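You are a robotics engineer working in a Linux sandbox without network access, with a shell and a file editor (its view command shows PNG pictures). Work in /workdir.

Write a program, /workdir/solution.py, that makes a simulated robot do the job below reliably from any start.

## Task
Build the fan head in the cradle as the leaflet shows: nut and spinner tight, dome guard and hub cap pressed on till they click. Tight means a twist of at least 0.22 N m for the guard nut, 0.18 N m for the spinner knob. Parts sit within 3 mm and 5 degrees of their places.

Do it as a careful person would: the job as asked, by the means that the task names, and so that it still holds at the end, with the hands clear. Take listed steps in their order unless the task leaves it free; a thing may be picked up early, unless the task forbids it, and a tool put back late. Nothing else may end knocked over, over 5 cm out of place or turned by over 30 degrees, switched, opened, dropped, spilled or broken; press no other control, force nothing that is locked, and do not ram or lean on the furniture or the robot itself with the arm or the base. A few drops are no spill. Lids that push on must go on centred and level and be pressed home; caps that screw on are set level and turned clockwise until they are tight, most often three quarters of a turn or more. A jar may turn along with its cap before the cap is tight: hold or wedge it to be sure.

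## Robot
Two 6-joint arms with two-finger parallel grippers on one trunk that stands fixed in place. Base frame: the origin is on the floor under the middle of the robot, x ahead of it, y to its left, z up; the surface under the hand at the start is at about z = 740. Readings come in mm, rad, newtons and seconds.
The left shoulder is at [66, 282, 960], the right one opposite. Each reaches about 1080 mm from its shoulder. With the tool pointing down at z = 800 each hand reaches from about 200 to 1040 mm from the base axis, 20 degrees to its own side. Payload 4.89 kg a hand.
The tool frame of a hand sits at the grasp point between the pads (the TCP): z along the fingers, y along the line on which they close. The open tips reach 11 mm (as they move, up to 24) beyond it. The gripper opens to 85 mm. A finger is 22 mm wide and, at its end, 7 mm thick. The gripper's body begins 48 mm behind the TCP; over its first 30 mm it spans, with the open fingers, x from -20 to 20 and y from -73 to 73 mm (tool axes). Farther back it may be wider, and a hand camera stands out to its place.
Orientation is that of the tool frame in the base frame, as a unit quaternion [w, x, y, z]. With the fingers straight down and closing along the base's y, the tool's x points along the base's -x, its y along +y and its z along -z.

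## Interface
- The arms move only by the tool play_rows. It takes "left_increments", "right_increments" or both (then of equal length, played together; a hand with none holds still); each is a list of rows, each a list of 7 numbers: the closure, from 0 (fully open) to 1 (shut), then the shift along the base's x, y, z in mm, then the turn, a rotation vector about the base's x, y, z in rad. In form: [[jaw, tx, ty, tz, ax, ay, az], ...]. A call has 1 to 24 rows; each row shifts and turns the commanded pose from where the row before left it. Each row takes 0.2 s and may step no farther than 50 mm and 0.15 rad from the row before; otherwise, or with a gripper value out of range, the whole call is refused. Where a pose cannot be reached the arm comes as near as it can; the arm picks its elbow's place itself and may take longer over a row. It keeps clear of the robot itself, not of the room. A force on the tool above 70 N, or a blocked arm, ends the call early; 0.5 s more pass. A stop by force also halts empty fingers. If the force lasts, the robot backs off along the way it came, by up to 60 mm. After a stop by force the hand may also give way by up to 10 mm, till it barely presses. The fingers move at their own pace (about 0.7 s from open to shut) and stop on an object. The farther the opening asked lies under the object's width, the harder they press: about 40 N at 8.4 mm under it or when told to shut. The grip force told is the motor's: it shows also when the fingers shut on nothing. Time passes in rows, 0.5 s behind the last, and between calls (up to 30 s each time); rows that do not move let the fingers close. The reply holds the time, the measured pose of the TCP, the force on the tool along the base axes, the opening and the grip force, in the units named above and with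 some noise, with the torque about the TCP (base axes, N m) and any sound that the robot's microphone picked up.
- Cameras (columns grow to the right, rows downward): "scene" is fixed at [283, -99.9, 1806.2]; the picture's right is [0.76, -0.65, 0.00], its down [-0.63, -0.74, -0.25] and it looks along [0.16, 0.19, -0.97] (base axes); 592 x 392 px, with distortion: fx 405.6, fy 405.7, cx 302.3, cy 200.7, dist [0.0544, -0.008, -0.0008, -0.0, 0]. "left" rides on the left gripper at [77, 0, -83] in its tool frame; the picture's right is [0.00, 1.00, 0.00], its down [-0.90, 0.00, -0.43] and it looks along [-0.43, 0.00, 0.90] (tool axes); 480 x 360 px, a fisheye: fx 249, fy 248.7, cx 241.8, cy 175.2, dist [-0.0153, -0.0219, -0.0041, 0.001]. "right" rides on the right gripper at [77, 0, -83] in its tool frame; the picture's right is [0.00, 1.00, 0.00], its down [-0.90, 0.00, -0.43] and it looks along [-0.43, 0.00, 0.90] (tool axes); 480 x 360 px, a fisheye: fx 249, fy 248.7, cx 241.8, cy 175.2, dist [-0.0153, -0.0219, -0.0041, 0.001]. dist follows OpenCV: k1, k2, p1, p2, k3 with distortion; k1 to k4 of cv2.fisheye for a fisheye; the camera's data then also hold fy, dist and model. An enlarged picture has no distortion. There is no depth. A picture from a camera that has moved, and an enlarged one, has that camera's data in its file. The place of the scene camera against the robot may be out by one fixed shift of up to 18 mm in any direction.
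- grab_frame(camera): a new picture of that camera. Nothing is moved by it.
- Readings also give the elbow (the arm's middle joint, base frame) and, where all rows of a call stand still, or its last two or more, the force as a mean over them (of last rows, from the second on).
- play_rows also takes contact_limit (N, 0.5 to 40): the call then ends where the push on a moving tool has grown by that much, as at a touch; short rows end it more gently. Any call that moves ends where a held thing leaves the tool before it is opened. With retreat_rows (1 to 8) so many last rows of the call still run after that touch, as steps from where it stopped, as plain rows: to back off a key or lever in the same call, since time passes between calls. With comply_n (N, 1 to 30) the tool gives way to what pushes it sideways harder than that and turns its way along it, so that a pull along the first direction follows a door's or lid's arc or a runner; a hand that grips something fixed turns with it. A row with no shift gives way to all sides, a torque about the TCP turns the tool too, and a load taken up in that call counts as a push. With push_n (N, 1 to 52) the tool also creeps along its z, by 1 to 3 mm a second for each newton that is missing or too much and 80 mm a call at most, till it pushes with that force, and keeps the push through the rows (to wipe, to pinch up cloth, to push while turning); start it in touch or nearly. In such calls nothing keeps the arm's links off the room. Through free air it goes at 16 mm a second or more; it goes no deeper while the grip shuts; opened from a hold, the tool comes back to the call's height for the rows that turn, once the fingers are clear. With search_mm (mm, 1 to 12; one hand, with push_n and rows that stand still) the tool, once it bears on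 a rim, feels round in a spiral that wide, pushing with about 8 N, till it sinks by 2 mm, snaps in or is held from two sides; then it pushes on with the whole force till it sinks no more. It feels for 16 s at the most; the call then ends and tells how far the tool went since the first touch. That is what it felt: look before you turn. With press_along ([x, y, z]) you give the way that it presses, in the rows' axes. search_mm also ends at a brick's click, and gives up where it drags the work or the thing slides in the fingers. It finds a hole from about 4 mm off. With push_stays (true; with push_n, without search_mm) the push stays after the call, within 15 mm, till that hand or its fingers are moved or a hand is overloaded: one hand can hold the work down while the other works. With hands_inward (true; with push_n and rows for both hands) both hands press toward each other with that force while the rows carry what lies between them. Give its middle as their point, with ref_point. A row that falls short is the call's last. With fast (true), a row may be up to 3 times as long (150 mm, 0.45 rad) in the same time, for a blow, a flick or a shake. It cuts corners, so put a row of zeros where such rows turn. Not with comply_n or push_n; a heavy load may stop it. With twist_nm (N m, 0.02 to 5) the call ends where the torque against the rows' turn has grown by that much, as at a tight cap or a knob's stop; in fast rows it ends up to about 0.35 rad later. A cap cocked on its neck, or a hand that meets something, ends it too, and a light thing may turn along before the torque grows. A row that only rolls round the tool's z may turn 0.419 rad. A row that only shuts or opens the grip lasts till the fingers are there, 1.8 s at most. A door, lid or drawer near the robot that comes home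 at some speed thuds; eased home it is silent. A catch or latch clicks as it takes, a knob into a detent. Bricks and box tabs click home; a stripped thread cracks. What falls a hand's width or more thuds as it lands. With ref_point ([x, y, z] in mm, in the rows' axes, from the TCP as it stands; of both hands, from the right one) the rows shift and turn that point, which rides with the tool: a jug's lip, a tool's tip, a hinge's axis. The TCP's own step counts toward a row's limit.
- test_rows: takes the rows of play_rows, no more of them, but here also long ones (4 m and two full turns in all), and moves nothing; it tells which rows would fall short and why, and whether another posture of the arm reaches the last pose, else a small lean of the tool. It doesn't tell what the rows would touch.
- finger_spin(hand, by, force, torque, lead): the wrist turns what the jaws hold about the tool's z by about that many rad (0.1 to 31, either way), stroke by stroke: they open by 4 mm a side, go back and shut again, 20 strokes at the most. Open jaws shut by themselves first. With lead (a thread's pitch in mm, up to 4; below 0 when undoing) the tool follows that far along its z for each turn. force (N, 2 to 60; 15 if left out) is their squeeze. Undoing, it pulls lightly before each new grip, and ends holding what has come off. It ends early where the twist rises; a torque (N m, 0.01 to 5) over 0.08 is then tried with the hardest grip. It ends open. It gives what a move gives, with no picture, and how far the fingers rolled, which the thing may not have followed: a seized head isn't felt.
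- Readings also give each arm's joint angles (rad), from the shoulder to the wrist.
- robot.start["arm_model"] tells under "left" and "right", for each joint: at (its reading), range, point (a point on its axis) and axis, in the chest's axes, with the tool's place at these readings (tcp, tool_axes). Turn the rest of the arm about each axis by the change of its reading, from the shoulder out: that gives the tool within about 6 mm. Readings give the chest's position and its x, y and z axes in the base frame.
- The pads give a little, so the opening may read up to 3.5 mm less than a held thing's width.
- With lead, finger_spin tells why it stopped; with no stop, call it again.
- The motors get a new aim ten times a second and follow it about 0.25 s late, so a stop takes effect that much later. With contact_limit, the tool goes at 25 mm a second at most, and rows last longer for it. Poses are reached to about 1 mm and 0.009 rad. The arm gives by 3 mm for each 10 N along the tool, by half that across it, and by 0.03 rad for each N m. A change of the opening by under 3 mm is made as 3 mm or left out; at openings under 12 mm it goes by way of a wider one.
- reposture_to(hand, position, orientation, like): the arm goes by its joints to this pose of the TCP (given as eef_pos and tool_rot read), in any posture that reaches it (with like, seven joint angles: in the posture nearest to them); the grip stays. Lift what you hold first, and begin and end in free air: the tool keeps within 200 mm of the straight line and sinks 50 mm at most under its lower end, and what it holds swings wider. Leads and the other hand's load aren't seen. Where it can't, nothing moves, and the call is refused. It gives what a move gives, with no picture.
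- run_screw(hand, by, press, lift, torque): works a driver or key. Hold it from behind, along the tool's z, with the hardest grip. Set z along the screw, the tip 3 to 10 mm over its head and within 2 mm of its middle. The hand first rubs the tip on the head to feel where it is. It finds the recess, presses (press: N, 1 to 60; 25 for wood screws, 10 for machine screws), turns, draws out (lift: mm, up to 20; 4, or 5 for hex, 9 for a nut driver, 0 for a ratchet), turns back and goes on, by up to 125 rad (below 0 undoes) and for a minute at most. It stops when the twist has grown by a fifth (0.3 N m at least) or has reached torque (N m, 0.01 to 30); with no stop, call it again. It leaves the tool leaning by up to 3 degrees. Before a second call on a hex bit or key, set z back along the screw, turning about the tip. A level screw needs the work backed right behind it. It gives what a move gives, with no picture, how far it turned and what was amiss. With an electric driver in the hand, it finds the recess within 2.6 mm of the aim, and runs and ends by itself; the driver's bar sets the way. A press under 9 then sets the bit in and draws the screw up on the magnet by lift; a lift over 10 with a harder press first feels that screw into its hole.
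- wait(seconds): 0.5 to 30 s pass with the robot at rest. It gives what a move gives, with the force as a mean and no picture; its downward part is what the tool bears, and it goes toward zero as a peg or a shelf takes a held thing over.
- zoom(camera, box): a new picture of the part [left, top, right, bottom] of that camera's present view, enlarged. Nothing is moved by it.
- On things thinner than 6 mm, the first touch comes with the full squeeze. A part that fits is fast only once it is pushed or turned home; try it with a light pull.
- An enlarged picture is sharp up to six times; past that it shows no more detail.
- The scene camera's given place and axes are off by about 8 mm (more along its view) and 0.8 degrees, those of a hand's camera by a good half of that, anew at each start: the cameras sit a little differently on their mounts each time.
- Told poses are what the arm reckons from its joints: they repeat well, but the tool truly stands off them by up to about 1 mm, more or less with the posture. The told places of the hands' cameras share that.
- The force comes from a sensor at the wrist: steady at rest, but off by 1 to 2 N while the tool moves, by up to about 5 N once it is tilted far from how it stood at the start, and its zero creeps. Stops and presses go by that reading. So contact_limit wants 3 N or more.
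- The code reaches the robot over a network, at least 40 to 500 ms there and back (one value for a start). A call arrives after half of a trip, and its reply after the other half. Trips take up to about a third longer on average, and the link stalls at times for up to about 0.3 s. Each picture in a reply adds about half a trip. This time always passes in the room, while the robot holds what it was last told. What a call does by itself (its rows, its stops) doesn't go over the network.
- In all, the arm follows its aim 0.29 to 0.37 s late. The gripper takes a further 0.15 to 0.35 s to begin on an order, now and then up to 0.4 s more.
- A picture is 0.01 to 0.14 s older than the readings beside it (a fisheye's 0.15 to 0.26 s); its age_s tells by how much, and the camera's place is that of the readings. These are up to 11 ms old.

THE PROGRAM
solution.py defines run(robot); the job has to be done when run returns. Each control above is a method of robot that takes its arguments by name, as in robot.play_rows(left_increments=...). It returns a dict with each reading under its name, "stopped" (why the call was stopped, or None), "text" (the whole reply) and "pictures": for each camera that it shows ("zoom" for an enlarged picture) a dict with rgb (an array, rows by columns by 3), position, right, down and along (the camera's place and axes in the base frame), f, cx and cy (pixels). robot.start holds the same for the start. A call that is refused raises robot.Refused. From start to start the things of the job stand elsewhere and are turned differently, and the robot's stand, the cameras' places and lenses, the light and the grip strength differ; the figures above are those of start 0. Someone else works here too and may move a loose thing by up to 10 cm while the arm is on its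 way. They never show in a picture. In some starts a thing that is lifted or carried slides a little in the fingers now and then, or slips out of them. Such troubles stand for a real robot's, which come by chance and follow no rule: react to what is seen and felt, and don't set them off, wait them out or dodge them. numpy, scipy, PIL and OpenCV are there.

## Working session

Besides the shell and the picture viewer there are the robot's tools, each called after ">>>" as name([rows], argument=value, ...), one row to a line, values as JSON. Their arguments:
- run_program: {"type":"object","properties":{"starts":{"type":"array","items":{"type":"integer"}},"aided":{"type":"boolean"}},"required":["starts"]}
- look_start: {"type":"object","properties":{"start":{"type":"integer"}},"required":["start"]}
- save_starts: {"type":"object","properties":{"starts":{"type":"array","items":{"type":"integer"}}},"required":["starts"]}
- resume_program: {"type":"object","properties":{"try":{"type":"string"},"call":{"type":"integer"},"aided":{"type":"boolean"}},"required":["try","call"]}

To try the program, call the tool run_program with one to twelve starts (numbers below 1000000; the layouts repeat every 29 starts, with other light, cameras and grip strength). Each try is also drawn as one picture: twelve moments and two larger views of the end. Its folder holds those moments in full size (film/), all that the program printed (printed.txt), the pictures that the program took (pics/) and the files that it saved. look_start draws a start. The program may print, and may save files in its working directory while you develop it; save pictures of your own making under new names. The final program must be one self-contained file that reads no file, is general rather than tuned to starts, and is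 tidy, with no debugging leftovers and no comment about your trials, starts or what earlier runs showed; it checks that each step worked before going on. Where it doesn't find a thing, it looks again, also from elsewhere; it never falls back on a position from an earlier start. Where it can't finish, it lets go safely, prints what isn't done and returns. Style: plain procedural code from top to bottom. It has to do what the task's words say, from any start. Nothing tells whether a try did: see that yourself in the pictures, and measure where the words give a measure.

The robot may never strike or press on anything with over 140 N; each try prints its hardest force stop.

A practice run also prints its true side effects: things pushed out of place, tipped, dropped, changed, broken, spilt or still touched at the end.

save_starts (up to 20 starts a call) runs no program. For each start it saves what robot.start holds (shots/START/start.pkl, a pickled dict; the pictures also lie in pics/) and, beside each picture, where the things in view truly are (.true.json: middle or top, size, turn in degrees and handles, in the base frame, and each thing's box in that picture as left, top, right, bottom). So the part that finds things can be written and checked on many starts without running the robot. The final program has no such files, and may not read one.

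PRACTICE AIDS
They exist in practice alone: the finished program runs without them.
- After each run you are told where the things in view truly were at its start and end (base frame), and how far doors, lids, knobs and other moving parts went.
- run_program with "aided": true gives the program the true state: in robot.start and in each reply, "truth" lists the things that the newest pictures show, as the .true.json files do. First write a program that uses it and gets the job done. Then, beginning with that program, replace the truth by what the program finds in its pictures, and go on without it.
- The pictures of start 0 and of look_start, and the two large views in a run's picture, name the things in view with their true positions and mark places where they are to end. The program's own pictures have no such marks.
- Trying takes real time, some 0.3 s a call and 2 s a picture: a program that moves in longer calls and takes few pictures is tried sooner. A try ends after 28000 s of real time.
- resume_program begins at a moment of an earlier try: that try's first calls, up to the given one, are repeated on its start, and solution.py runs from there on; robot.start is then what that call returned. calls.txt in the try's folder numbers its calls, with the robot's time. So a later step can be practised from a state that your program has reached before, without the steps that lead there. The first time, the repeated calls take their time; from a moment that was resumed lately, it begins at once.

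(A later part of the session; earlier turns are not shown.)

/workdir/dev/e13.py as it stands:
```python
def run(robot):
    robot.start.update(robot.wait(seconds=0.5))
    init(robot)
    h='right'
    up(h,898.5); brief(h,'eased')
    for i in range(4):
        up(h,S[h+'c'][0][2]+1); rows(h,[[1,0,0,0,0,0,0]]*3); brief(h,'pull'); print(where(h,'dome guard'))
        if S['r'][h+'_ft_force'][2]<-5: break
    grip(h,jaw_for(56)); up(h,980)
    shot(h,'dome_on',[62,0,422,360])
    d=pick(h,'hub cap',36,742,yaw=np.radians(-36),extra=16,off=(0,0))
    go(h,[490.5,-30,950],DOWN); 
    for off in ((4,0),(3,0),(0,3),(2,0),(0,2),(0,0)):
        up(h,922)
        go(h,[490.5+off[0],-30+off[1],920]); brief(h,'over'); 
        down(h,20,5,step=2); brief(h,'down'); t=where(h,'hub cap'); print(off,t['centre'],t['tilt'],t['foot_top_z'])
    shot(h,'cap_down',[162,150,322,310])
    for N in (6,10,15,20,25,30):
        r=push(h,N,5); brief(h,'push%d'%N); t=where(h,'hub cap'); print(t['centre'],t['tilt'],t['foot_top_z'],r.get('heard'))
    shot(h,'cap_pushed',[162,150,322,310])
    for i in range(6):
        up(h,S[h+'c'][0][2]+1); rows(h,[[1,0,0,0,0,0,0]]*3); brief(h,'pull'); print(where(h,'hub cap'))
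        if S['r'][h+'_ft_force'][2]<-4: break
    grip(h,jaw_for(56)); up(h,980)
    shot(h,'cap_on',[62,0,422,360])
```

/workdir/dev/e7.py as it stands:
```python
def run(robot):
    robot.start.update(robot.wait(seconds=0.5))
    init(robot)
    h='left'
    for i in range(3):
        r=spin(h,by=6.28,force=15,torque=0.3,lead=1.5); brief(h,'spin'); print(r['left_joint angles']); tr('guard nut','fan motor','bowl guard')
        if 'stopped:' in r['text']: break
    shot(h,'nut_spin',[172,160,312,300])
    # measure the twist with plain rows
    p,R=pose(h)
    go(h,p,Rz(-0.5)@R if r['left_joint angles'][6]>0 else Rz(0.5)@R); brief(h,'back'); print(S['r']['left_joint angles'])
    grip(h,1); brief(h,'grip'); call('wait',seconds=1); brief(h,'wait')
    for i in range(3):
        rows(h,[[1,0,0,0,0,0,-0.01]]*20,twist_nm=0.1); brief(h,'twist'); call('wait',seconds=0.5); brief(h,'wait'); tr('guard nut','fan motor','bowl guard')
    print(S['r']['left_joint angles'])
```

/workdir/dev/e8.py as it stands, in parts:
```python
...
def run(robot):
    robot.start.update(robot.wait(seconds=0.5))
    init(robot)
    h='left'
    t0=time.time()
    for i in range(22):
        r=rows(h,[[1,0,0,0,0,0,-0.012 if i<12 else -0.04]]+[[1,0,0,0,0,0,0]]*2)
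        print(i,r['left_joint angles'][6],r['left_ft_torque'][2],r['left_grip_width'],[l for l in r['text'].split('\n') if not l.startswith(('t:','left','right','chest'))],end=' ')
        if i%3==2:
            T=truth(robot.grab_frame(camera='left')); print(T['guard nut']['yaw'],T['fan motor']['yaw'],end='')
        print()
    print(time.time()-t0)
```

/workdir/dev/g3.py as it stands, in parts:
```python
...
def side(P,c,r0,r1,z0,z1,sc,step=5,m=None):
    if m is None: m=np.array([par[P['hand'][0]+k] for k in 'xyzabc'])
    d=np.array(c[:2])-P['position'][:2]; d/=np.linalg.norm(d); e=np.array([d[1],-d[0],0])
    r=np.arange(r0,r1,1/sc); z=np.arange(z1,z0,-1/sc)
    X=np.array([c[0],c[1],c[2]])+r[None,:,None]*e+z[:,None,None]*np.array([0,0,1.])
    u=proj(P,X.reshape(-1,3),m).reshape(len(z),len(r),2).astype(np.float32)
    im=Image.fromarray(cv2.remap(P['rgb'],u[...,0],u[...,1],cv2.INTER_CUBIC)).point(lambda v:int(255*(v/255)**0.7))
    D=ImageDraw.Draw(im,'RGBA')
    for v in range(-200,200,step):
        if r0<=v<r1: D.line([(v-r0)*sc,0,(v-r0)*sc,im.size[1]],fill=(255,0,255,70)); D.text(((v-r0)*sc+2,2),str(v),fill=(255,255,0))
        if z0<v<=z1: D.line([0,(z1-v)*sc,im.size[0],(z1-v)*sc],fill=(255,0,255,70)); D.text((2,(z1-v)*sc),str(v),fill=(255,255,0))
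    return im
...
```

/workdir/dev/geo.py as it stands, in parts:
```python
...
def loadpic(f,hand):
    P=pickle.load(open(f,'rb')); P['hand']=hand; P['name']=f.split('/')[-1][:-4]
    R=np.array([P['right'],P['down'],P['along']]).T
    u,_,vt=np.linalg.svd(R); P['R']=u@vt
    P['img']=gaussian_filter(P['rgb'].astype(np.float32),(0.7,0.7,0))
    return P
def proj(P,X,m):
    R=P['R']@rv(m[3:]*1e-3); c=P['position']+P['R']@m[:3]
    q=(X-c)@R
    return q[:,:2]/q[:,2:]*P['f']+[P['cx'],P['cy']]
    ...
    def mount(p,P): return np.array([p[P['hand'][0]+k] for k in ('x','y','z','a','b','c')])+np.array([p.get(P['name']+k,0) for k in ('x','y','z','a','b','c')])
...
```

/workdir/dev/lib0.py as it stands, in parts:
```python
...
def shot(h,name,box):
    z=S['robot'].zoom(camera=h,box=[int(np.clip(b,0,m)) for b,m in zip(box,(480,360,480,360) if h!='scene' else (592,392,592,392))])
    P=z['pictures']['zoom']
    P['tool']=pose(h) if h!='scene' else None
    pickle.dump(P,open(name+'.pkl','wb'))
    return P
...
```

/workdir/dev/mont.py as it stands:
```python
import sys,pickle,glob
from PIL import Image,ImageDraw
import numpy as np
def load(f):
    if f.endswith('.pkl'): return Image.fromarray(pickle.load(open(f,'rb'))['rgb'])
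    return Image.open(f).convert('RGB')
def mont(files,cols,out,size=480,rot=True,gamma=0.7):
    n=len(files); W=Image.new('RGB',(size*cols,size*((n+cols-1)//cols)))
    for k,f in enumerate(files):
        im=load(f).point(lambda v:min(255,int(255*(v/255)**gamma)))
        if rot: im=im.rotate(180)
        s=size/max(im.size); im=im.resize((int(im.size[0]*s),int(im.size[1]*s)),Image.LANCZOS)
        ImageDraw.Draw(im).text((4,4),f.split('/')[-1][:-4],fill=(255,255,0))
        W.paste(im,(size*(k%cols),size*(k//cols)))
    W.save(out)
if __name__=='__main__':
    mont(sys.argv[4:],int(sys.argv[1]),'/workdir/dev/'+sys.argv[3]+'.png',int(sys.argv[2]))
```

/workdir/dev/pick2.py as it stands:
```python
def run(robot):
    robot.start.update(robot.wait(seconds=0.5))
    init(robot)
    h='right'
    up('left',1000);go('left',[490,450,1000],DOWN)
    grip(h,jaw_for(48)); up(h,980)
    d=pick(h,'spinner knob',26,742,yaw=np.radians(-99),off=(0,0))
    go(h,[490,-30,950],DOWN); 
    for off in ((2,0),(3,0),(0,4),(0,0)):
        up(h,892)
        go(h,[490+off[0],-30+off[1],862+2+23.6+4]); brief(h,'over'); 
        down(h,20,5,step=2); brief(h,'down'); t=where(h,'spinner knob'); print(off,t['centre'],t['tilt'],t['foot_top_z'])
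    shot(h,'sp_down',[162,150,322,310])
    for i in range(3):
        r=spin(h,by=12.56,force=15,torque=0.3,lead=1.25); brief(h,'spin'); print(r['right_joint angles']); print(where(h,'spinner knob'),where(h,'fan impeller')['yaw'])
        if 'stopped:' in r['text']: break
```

```bash
cd /workdir; python3 dev/mont.py 4 420 m1 runs/009_start0/{motor_held,motor_above,bowl_held,bowl_over}.pkl runs/012_start0/{guard_nut_held,nut_over}.pkl runs/016_start0/{fan_impeller_held,imp_over}.pkl runs/018_start0/spinner_knob_held.pkl runs/017_start0/sp_over.pkl runs/021_start0/{hub_cap_held,cap_down}.pkl
```

```text
(no output)
```

View /workdir/dev/m1.png

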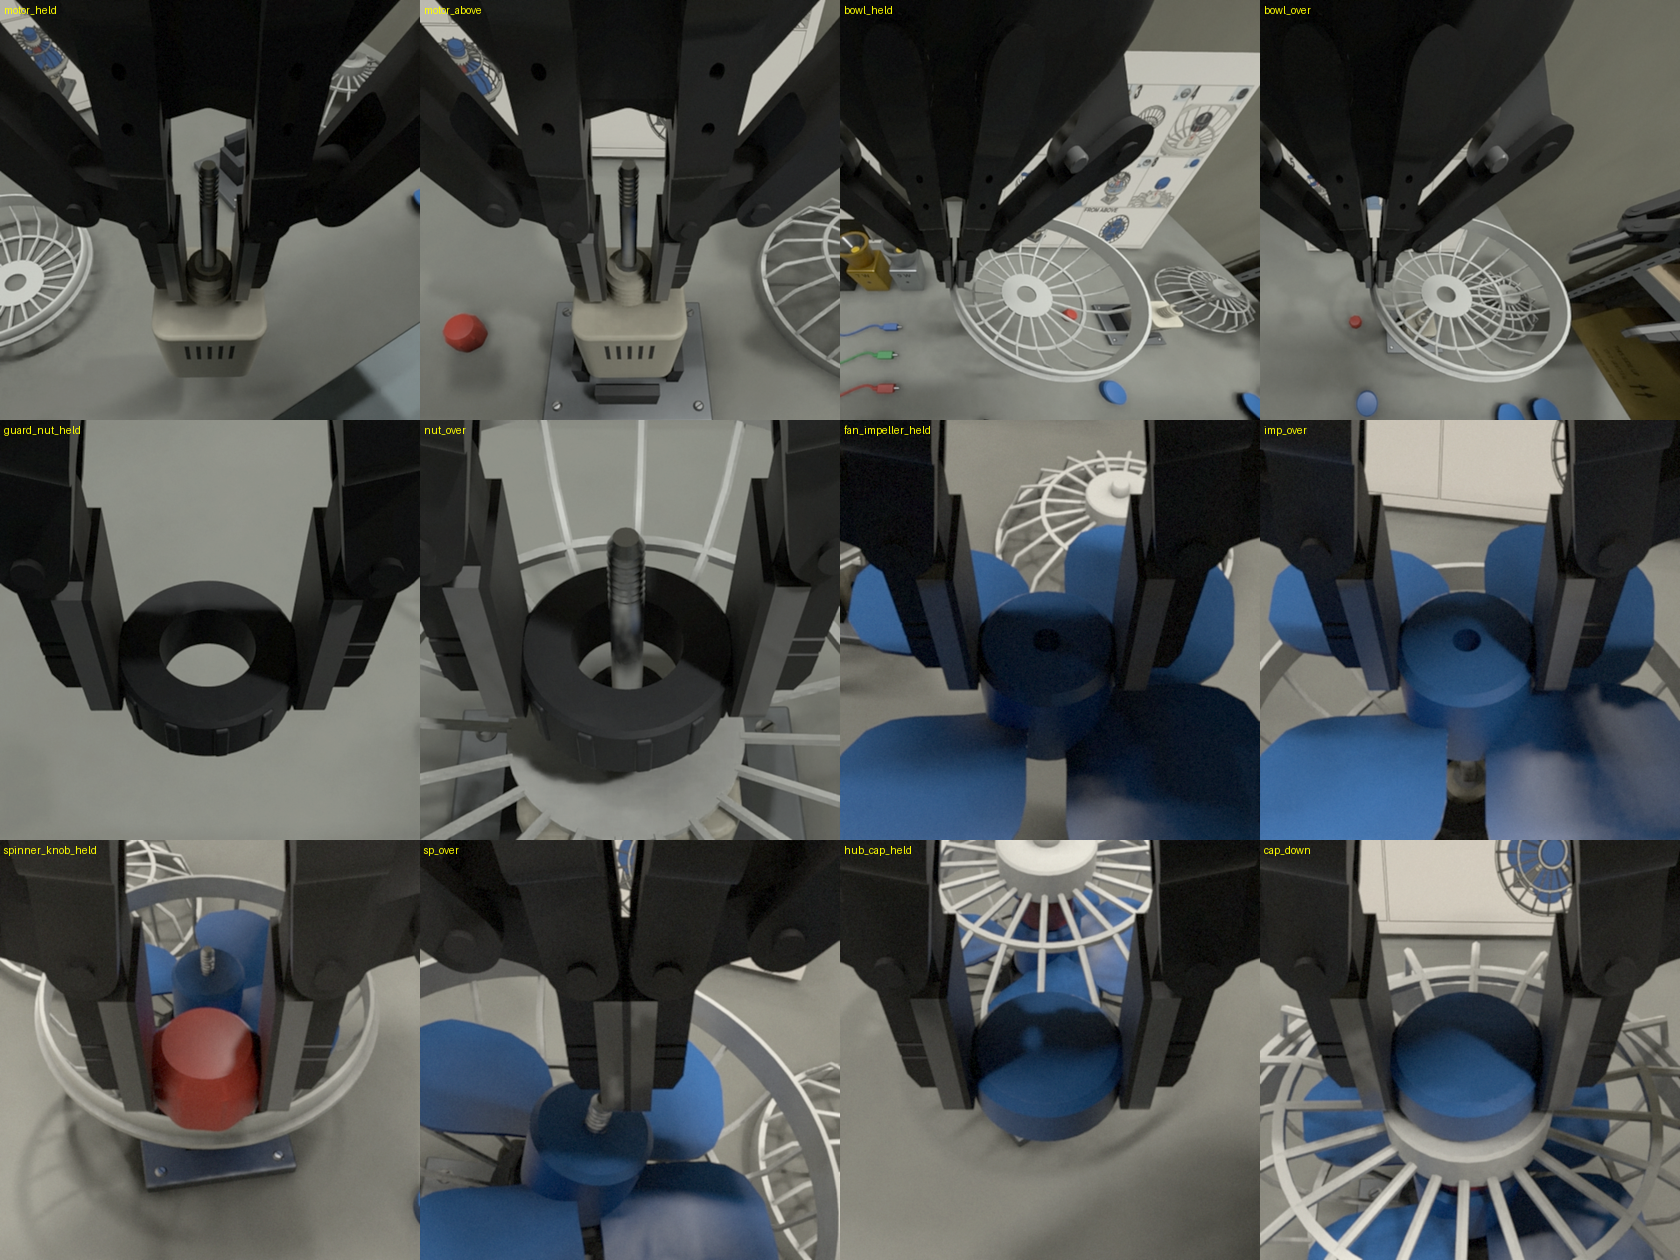

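```bash
cd /workdir; python3 - <<'EOF'
import sys; sys.path.insert(0,'dev')
import os; os.chdir('dev')
from geo import *
par=pickle.load(open('par.pkl','rb'))
print({k:round(float(v),2) for k,v in par.items() if not any(c.isdigit() for c in k[-3:]) or len(k)<5})
def ortho(P,c,z,half,sc,m=np.zeros(6)):
    g=np.arange(-half,half,1/sc)
    X=np.stack([c[0]-g[:,None]+0*g[None],c[1]-g[None]+0*g[:,None],np.full((len(g),len(g)),z)],-1)
    u=proj(P,X.reshape(-1,3),m).reshape(len(g),len(g),2).astype(np.float32)
    im=Image.fromarray(cv2.remap(P['rgb'],u[...,0],u[...,1],cv2.INTER_CUBIC)).point(lambda v:int(255*(v/255)**0.7))
    D=ImageDraw.Draw(im,'RGBA')
    for v in range(-100,101,10):
        D.line([(v+half)*sc,0,(v+half)*sc,im.size[1]],fill=(255,0,255,60)); D.line([0,(v+half)*sc,im.size[0],(v+half)*sc],fill=(255,0,255,60))
    return im
W=Image.new('RGB',(1800,1200))
for k,(f,h,c,z,half) in enumerate([('../runs/006_start0/imp_top_3.pkl','right',(311,-207),750,75),('../runs/004_start0/fan_impeller_1.pkl','right',(311,-207),750,75),('../runs/006_start0/imp_side_3.4.pkl','right',(311,-207),750,75),('../runs/004_start0/fan_motor_0.pkl','left',(296.3,147.7),795,37.5),('../runs/004_start0/spinner_knob_0.pkl','left',(509,89),752,20),('../runs/004_start0/guard_nut_0.pkl','left',(308,288),752,25)]):
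    P=loadpic(f,h); W.paste(ortho(P,c,z,half,300/half),(600*(k%3),600*(k//3)))
W.save('m1.png')
EOF
```

```text
{'lx': -0.39, 'ly': 0.66, 'lz': -0.1, 'la': 0.87, 'lb': -2.71, 'lc': 2.17, 'rx': 0.0, 'ry': 0.0, 'rz': 0.0, 'ra': 0.0, 'rb': 0.0, 'rc': 0.0, 'nutX': 307.08, 'nutY': 287.63, 'spiX': 508.23, 'spiY': 89.07, 'capX': 364.68, 'capY': 62.19, 'bowX': 475.13, 'bowY': 259.16, 'cX': 489.33, 'cY': -30.15, 'cyaw': 0.18, 'ci': 27.76, 'co': 33.77, 'cw': 18.87, 'cz': 30.12}
```

View /workdir/dev/m1.png

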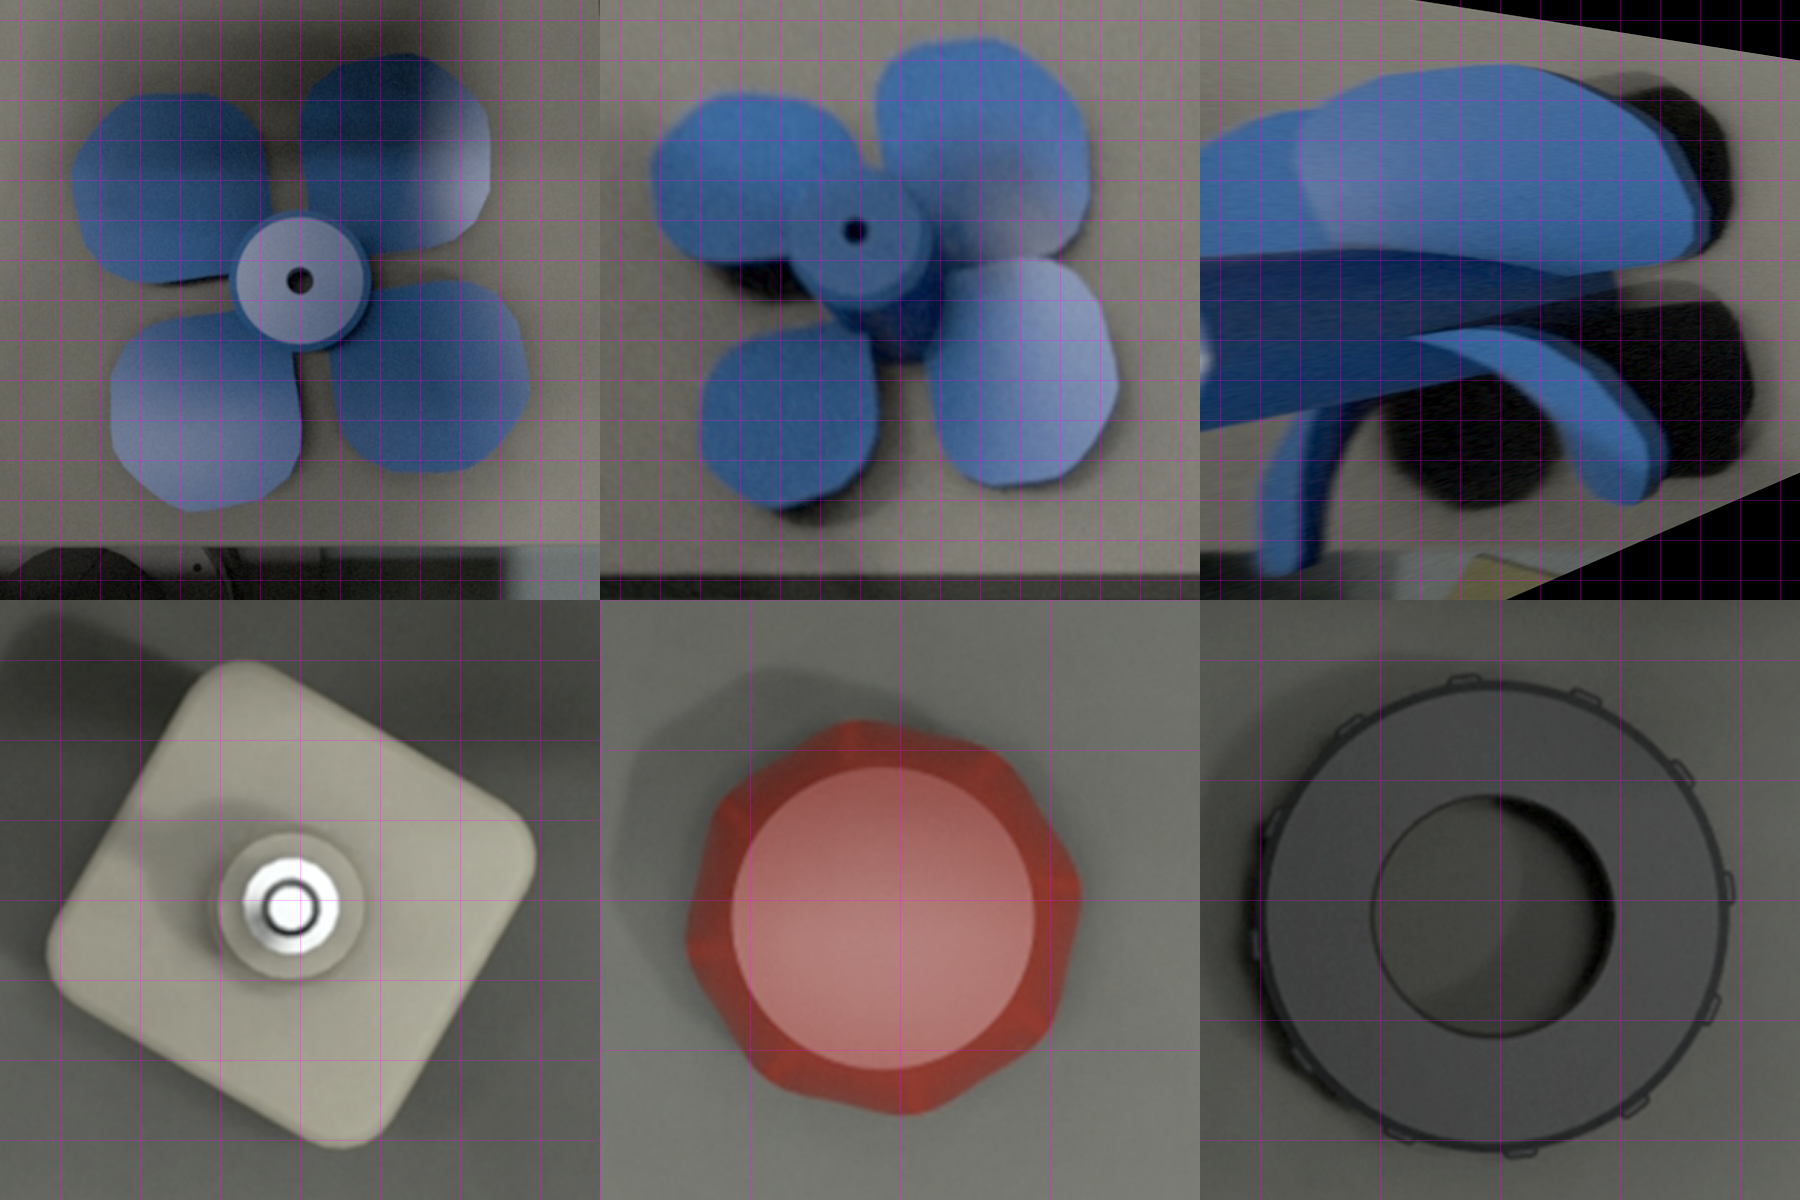

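```bash
mkdir -p /workdir/src; cd /workdir; cat > src/a_vision.py <<'EOF'
import cv2
import numpy as np
from scipy.optimize import least_squares
from scipy.spatial.transform import Rotation

TABLE = 740.0
UP = np.array([0.0, 0.0, 1.0])


def rot(vector):
    return Rotation.from_rotvec(vector).as_matrix()


def about_z(angle):
    return rot([0, 0, angle])


# An outline is a table of edge points in the part's frame (mm, z from its foot). Columns: x, y, the
# height of the edge where its wall faces the camera, its height where the wall faces away, the
# wall's outward normal (x, y), and the sign of the contrast from outside to inside.

def ring(radius, near, far, count, sign=1, hole=False):
    angle = (np.arange(count) + 0.5) * 2 * np.pi / count
    c, s = np.cos(angle), np.sin(angle)
    out = -1 if hole else 1
    return np.stack(np.broadcast_arrays(radius * c, radius * s, near, far, out * c, out * s, sign), axis=1)


def line(start, end, near, far, count, sign=1):
    start, step = np.array(start, float), np.subtract(end, start)
    x, y = (start + np.outer((np.arange(count) + 0.5) / count, step)).T
    nx, ny = np.array([step[1], -step[0]]) / np.hypot(*step)
    return np.stack(np.broadcast_arrays(x, y, near, far, nx, ny, sign), axis=1)


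def fourfold(*pieces):
    quarters = [np.vstack(pieces)]
    for _ in range(3):
        x, y, near, far, nx, ny, sign = quarters[-1].T
        quarters.append(np.stack([-y, x, near, far, -ny, nx, sign], axis=1))
    return np.vstack(quarters)


def blade():
    angle = np.linspace(-2.1, 2.1, 13)
    c, s = np.cos(angle), np.sin(angle)
    x, y = 41 + 24.5 * c, 24 * s
    return np.stack(np.broadcast_arrays(x, y, 9 + 0.32 * y, 11 + 0.32 * y, c, s, 1), axis=1)


LOOKS = {
    'cradle': ('light', 90, fourfold(line((33.8, -17), (33.8, 17), 8, 30, 6, -1), line((27.7, 17), (27.7, -17), 8, 30, 6, -1),
                                     line((33, 18.9), (28.5, 18.9), 8, 30, 1, -1), line((28.5, -18.9), (33, -18.9), 8, 30, 1, -1))),
    'motor': ('light', 90, fourfold(line((25, -18), (25, 18), 54, 54, 8), line((24, 21.5), (21.5, 24), 54, 54, 2))),
    'bowl guard': ('light', 0, np.vstack([ring(26.6, 2.5, 2.5, 20), ring(10.3, 2.5, 2.5, 16, hole=True),
                                          ring(81, 39, 39, 20), ring(78, 39, 39, 20, hole=True)])),
    'guard nut': ('light', 0, np.vstack([ring(19.8, 0, 12, 36, -1), ring(10.2, 0, 12.5, 12, -1, hole=True)])),
    'impeller': ('blue', 90, fourfold(blade())),
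    'spinner knob': ('red', 0, ring(13, 0, 12, 32)),
    'dome guard': ('light', 0, np.vstack([ring(21, 50, 50, 20), ring(51.2, 39, 39, 20), ring(48.8, 39, 39, 20, hole=True),
                                          ring(84.5, 10, 10, 20), ring(82, 10, 10, 20, hole=True)])),
    'hub cap': ('blue', 0, ring(18, 0, 10, 36)),
}


def prepare(shot, mount):
    axes = np.array([shot['right'], shot['down'], shot['along']], float).T
    u, _, vt = np.linalg.svd(axes)
    axes = u @ vt
    rgb = cv2.GaussianBlur(np.asarray(shot['rgb'], np.float32), (0, 0), 0.8)
    r, g, b = np.log(rgb + 12).transpose(2, 0, 1)
    return {'eye': np.array(shot['position'], float) + axes @ mount[:3], 'axes': axes @ rot(mount[3:]),
            'f': float(shot['f']), 'centre': np.array([shot['cx'], shot['cy']], float), 'rgb': rgb,
            'light': (r + g + b) / 3 / 0.15, 'red': (r - g) / 0.4, 'blue': (b - r) / 0.35}


def project(pic, points):
    seen = (points - pic['eye']) @ pic['axes']
    return seen[..., :2] / seen[..., 2:] * pic['f'] + pic['centre']


def sample(image, pixels):
    return cv2.remap(image, pixels.astype(np.float32), None, cv2.INTER_LINEAR, borderValue=(np.nan,) * 3)


def edges(outline, places, turn, eye):
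    """The outline's points for each of the places, as seen from the eye, and their normals."""
    normals = outline[:, 4:6] @ turn[:, :2].T
    points = places[:, None] + outline[:, [0, 1, 3]] @ turn.T
    facing = ((eye - points) * normals).sum(axis=2) > 0
    return points + (facing * (outline[:, 2] - outline[:, 3]))[..., None] * turn[:, 2], normals


def match(pic, name, places, turn, gap):
    """For each of the places, the share of the part's outline that the picture shows there."""
    channel, _, outline = LOOKS[name]
    points, normals = edges(outline, places, turn, pic['eye'])
    step = sample(pic[channel], project(pic, points - gap * normals)) - sample(pic[channel], project(pic, points + gap * normals))
    return np.nan_to_num(np.tanh(step * outline[:, 6])).mean(axis=1)


def grid(reach, step):
    ticks = np.arange(-reach, reach + step / 2, step)
    return np.array([(x, y, 0) for x in ticks for y in ticks])


def detect(pic, name, around, reach, count=4):
    period = LOOKS[name][1]
    places = around + grid(reach, 3)
    pixels = project(pic, places)
    places = places[((pixels > 0) & (pixels < pic['rgb'].shape[1::-1])).all(axis=1)]
    yaws = np.radians(np.arange(0, period or 1, 10))
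    scores = np.array([match(pic, name, places, about_z(yaw), 2.5) for yaw in yaws])
    found = []
    for _ in range(count):
        k, i = np.unravel_index(scores.argmax(), scores.shape)
        scores[:, np.linalg.norm(places - places[i], axis=1) < 12] = -1
        near = places[i] + grid(4, 0.8)
        tries = [(match(pic, name, near, about_z(yaw), 1.3), yaw) for yaw in yaws[k] + np.radians(np.arange(-8, 9, 2) if period else [0])]
        fine, yaw = max(tries, key=lambda t: t[0].max())
        found.append((fine.max(), near[fine.argmax()], yaw))
    return sorted(found, key=lambda f: -f[0])
EOF
cat > dev/truths.py <<'EOF'
import json,numpy as np
NAMES={'motor':'fan motor','bowl guard':'bowl guard','guard nut':'guard nut','impeller':'fan impeller','spinner knob':'spinner knob','dome guard':'dome guard','hub cap':'hub cap','leaflet':'leaflet'}
def truths(start):
    T={}
    for c in ['scene','left','right']:
        for t in json.load(open(f'/workdir/shots/{start%29}/pics/000_{c}.true.json'))['things']: T[t['name']]=t
    return {k:T[v] for k,v in NAMES.items() if v in T}
EOF
cat > dev/t1.py <<'EOF'
import sys,pickle,time,glob
sys.path.insert(0,'/workdir/src'); sys.path.insert(0,'/workdir/dev')
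from a_vision import *
from truths import truths
from multiprocessing import Pool
cv2.setNumThreads(1)
def job(s):
    T=truths(s); out={}
    for f in sorted(glob.glob(f'/workdir/runs/022_start{s}/[lr]?.pkl')):
        pic=prepare(pickle.load(open(f,'rb')),np.zeros(6))
        c=np.array([pic['eye'][0]+100,pic['eye'][1],TABLE])
        for n in LOOKS:
            out.setdefault(n,[]).extend(detect(pic,n,c,300))
    txt=f'{s}: '
    for n,F in out.items():
        F.sort(key=lambda f:-f[0])
        t=np.array(T[n]['centre'][:2]) if n in T else F[0][1][:2]
        good=[f for f in F if np.linalg.norm(f[1][:2]-t)<15]; bad=[f for f in F if np.linalg.norm(f[1][:2]-t)>=15]
        txt+=f"\n   {n:13s} {' '.join('%.2f'%g[0] for g in good[:5]):26s} false {bad[0][0]:.2f} at {bad[0][1][:2].round()} err {(good[0][1][:2]-t).round() if good else None} {t.round()}"
    return txt
if __name__=='__main__':
    t=time.time()
    with Pool(2) as p:
        for x in p.imap(job,map(int,sys.argv[1:])): print(x)
    print(time.time()-t)
EOF
OMP_NUM_THREADS=1 python3 dev/t1.py 29 30 31 33
```

```text
multiprocessing.pool.RemoteTraceback: 
"""
Traceback (most recent call last):
  File "/workdir/dev/t1.py", line 13, in job
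    out.setdefault(n,[]).extend(detect(pic,n,c,300))
                                ~~~~~~^^^^^^^^^^^^^
  File "/workdir/src/a_vision.py", line 113, in detect
    scores = np.array([match(pic, name, places, about_z(yaw), 2.5) for yaw in yaws])
                       ~~~~~^^^^^^^^^^^^^^^^^^^^^^^^^^^^^^^^^^^^^^
  File "/workdir/src/a_vision.py", line 98, in match
    step = sample(pic[channel], project(pic, points - gap * normals)) - sample(pic[channel], project(pic, points + gap * normals))
           ~~~~~~^^^^^^^^^^^^^^^^^^^^^^^^^^^^^^^^^^^^^^^^^^^^^^^^^^^^
  File "/workdir/src/a_vision.py", line 83, in sample
    return cv2.remap(image, pixels.astype(np.float32), None, cv2.INTER_LINEAR, borderValue=(np.nan,) * 3)
           ~~~~~~~~~^^^^^^^^^^^^^^^^^^^^^^^^^^^^^^^^^^^^^^^^^^^^^^^^^^^^^^^^^^^^^^^^^^^^^^^^^^^^^^^^^^^^^
cv2.error: OpenCV(4.12.0) /io/opencv/modules/imgproc/src/imgwarp.cpp:1713: error: (-215:Assertion failed) dst.cols < SHRT_MAX && dst.rows < SHRT_MAX && src.cols < SHRT_MAX && src.rows < SHRT_MAX in function 'remap'

"""

The above exception was the direct cause of the following exception:

Traceback (most recent call last):
  File "/workdir/dev/t1.py", line 24, in <module>
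    for x in p.imap(job,map(int,sys.argv[1:])): print(x)
             ~~~~~~^^^^^^^^^^^^^^^^^^^^^^^^^^^
cv2.error: OpenCV(4.12.0) /io/opencv/modules/imgproc/src/imgwarp.cpp:1713: error: (-215:Assertion failed) dst.cols < SHRT_MAX && dst.rows < SHRT_MAX && src.cols < SHRT_MAX && src.rows < SHRT_MAX in function 'remap'
```

```bash
cd /workdir; python3 - <<'EOF'
s=open('src/a_vision.py').read()
old=s[s.index('def match('):s.index('def grid(')]
new='''def match(pic, name, places, turn, gap):
    """For each of the places, the share of the part's outline that the picture shows there."""
    channel, _, outline = LOOKS[name]
    turn = pic['axes'].T @ turn
    points, normals, wall = outline[:, [0, 1, 3]] @ turn.T, outline[:, 4:6] @ turn[:, :2].T, outline[:, 2] - outline[:, 3]
    points, normals, wall, turn = (np.float32(a) for a in (points, normals, wall, turn))
    scores = []
    for block in np.array_split(np.float32((places - pic['eye']) @ pic['axes']), len(places) // 500 + 1):
        drop = wall * (block @ normals.T + (points * normals).sum(axis=1) < 0)
        seen = [block[:, k, None] + points[:, k] + drop * turn[k, 2] for k in range(3)]
        sides = []
        for step in (-gap * normals, gap * normals):
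            scale = pic['f'] / (seen[2] + step[:, 2])
            sides.append(sample(pic[channel], *((seen[k] + step[:, k]) * scale + float(pic['centre'][k]) for k in range(2))))
        scores.append(np.nan_to_num(np.tanh(sides[0] - sides[1])) @ outline[:, 6] / len(outline))
    return np.concatenate(scores)


'''
s=s.replace(old,new)
s=s.replace('''def sample(image, pixels):
    return cv2.remap(image, pixels.astype(np.float32), None, cv2.INTER_LINEAR, borderValue=(np.nan,) * 3)''','''def sample(image, columns, rows):
    return cv2.remap(image, np.float32(columns), np.float32(rows), cv2.INTER_LINEAR, borderValue=(np.nan,) * 3)''')
open('src/a_vision.py','w').write(s)
EOF
OMP_NUM_THREADS=1 python3 dev/t1.py 29 30 31 33
```

```text
29: 
   cradle        0.99 0.98 0.97 0.97 0.95   false 0.49 at [ 562. -218.] err [0. 0.] [483. -27.]
   motor         1.00 1.00                  false 0.85 at [485. -48.] err [-5.  4.] [297. 148.]
   bowl guard    0.92 0.82 0.74 0.70 0.68   false 0.36 at [ 542. -220.] err [-4.  4.] [477. 260.]
   guard nut     0.67 0.63                  false 0.62 at [ 539. -167.] err [-6.  3.] [308. 288.]
   impeller      0.53 0.51 0.28             false 0.38 at [ 312. -264.] err [-8. -0.] [ 311. -207.]
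   spinner knob  0.86 0.84 0.82 0.81 0.15   false 0.44 at [882.  98.] err [-6.  1.] [509.  89.]
   dome guard    0.95 0.93 0.90 0.73        false 0.38 at [480. 251.] err [-4. -1.] [ 551. -219.]
   hub cap       0.90 0.83 0.75 0.71        false 0.52 at [879. -91.] err [-5.  3.] [365.  62.]
30: 
   cradle        0.98 0.92 0.92 0.85 0.82   false 0.52 at [532. -27.] err [0. 0.] [547. -35.]
   motor         0.98 0.97 0.97 0.95 0.80   false 0.78 at [526. -55.] err [ 5. -3.] [627. -21.]
   bowl guard    0.72 0.71 0.68 0.63 0.63   false 0.32 at [ 629. -281.] err [-5. -9.] [475. 206.]
   guard nut     0.76 0.74 0.71 0.71 0.44   false 0.63 at [ 575. -233.] err [ 6. -5.] [439. -73.]
   impeller      0.67 0.61 0.46 0.34 0.30   false 0.39 at [ 315. -213.] err [ 5. -4.] [ 367. -209.]
   spinner knob  0.89 0.87 0.84 0.84 0.17   false 0.35 at [426. 451.] err [ 6. -4.] [425.  83.]
   dome guard    0.93 0.92 0.60 0.47        false 0.49 at [471. 199.] err [ 6. -5.] [ 610. -271.]
   hub cap       0.92 0.92 0.90 0.90        false 0.53 at [ 410. -186.] err [ 6. -5.] [ 520. -105.]
31: 
   cradle        0.98 0.97 0.96 0.95 0.55   false 0.55 at [ 594. -114.] err [0. 0.] [542.  77.]
   motor         1.00 1.00 0.82 0.79        false 0.76 at [513.  84.] err [-6. -4.] [391. 339.]
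   bowl guard    0.83 0.82 0.80 0.80        false 0.42 at [606. -91.] err [-4. -3.] [609. 319.]
   guard nut     0.81 0.80 0.74 0.71 0.54   false 0.63 at [602. -65.] err [ 5. 11.] [405. 221.]
   impeller      0.72 0.61 0.58 0.48 0.42   false 0.40 at [423. -90.] err [0. 6.] [386. -53.]
   spinner knob  0.88 0.87 0.86 0.82        false 0.35 at [416. 561.] err [-7. -3.] [455. 118.]
   dome guard    0.94 0.85 0.84 0.83        false 0.29 at [622. 307.] err [1. 5.] [ 575. -108.]
   hub cap       0.93 0.92 0.92 0.85        false 0.57 at [425. -60.] err [4. 9.] [ 430. -166.]
33: 
   cradle        0.95 0.82 0.82 0.71 0.69   false 0.52 at [ 534. -142.] err [0. 0.] [444.  75.]
   motor         1.00 0.93                  false 0.72 at [667. 278.] err [4. 3.] [269. 282.]
   bowl guard    0.73 0.72 0.61 0.60 0.55   false 0.35 at [ 528. -144.] err [-0.  4.] [467. 223.]
   guard nut     0.68 0.37                  false 0.60 at [719. -43.] err [2. 4.] [356. 397.]
   impeller      0.73 0.66 0.45 0.25        false 0.38 at [330. -26.] err [-3.  1.] [287.   6.]
   spinner knob  0.81 0.81 0.76 0.73 0.73   false 0.40 at [291.   1.] err [3. 6.] [547.  76.]
   dome guard    0.40 0.40 0.39 0.36        false 0.39 at [477. 228.] err [-4. -1.] [ 531. -133.]
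   hub cap       0.92 0.88 0.86 0.86 0.81   false 0.53 at [283. -42.] err [-3.  0.] [411.  -3.]
17.751076459884644
```

```bash
cd /workdir; cat > dev/ortho_scene.py <<'EOF'
import sys,pickle,cv2,numpy as np
from PIL import Image,ImageDraw
W=Image.new('RGB',(1800,1100))
for k,i in enumerate(map(int,sys.argv[1:])):
    p=pickle.load(open(f'/workdir/shots/{i}/start.pkl','rb'))['pictures']['scene']
    R=np.array([p['right'],p['down'],p['along']]).T
    xs=np.arange(1250,-125,-2.5); ys=np.arange(600,-900,-2.5)
    X=np.stack([xs[:,None]+0*ys,ys+0*xs[:,None],np.full((len(xs),len(ys)),740.)],-1)
    q=(X-p['position'])@R; u=(q[...,:2]/q[...,2:]*p['f']+[p['cx'],p['cy']]).astype(np.float32)
    im=Image.fromarray(cv2.remap(p['rgb'],u[...,0],u[...,1],cv2.INTER_LINEAR)).point(lambda v:int(255*(v/255)**0.55))
    D=ImageDraw.Draw(im,'RGBA')
    for v in range(-800,1300,200):
        D.line([(600-v)/2.5,0,(600-v)/2.5,600],fill=(255,0,255,70)); D.text(((600-v)/2.5,2),str(v),fill=(255,255,0))
        D.line([0,(1250-v)/2.5,600,(1250-v)/2.5],fill=(255,0,255,70)); D.text((2,(1250-v)/2.5),str(v),fill=(255,255,0))
    D.text((300,530),f"{i} cam {np.round(p['position'])}",fill=(255,255,0))
    W.paste(im,(600*(k%3),550*(k//3)))
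W.save('/workdir/dev/m1.png')
EOF
python3 dev/ortho_scene.py 3 2 15 19 12 16
```

```text
(no output)
```

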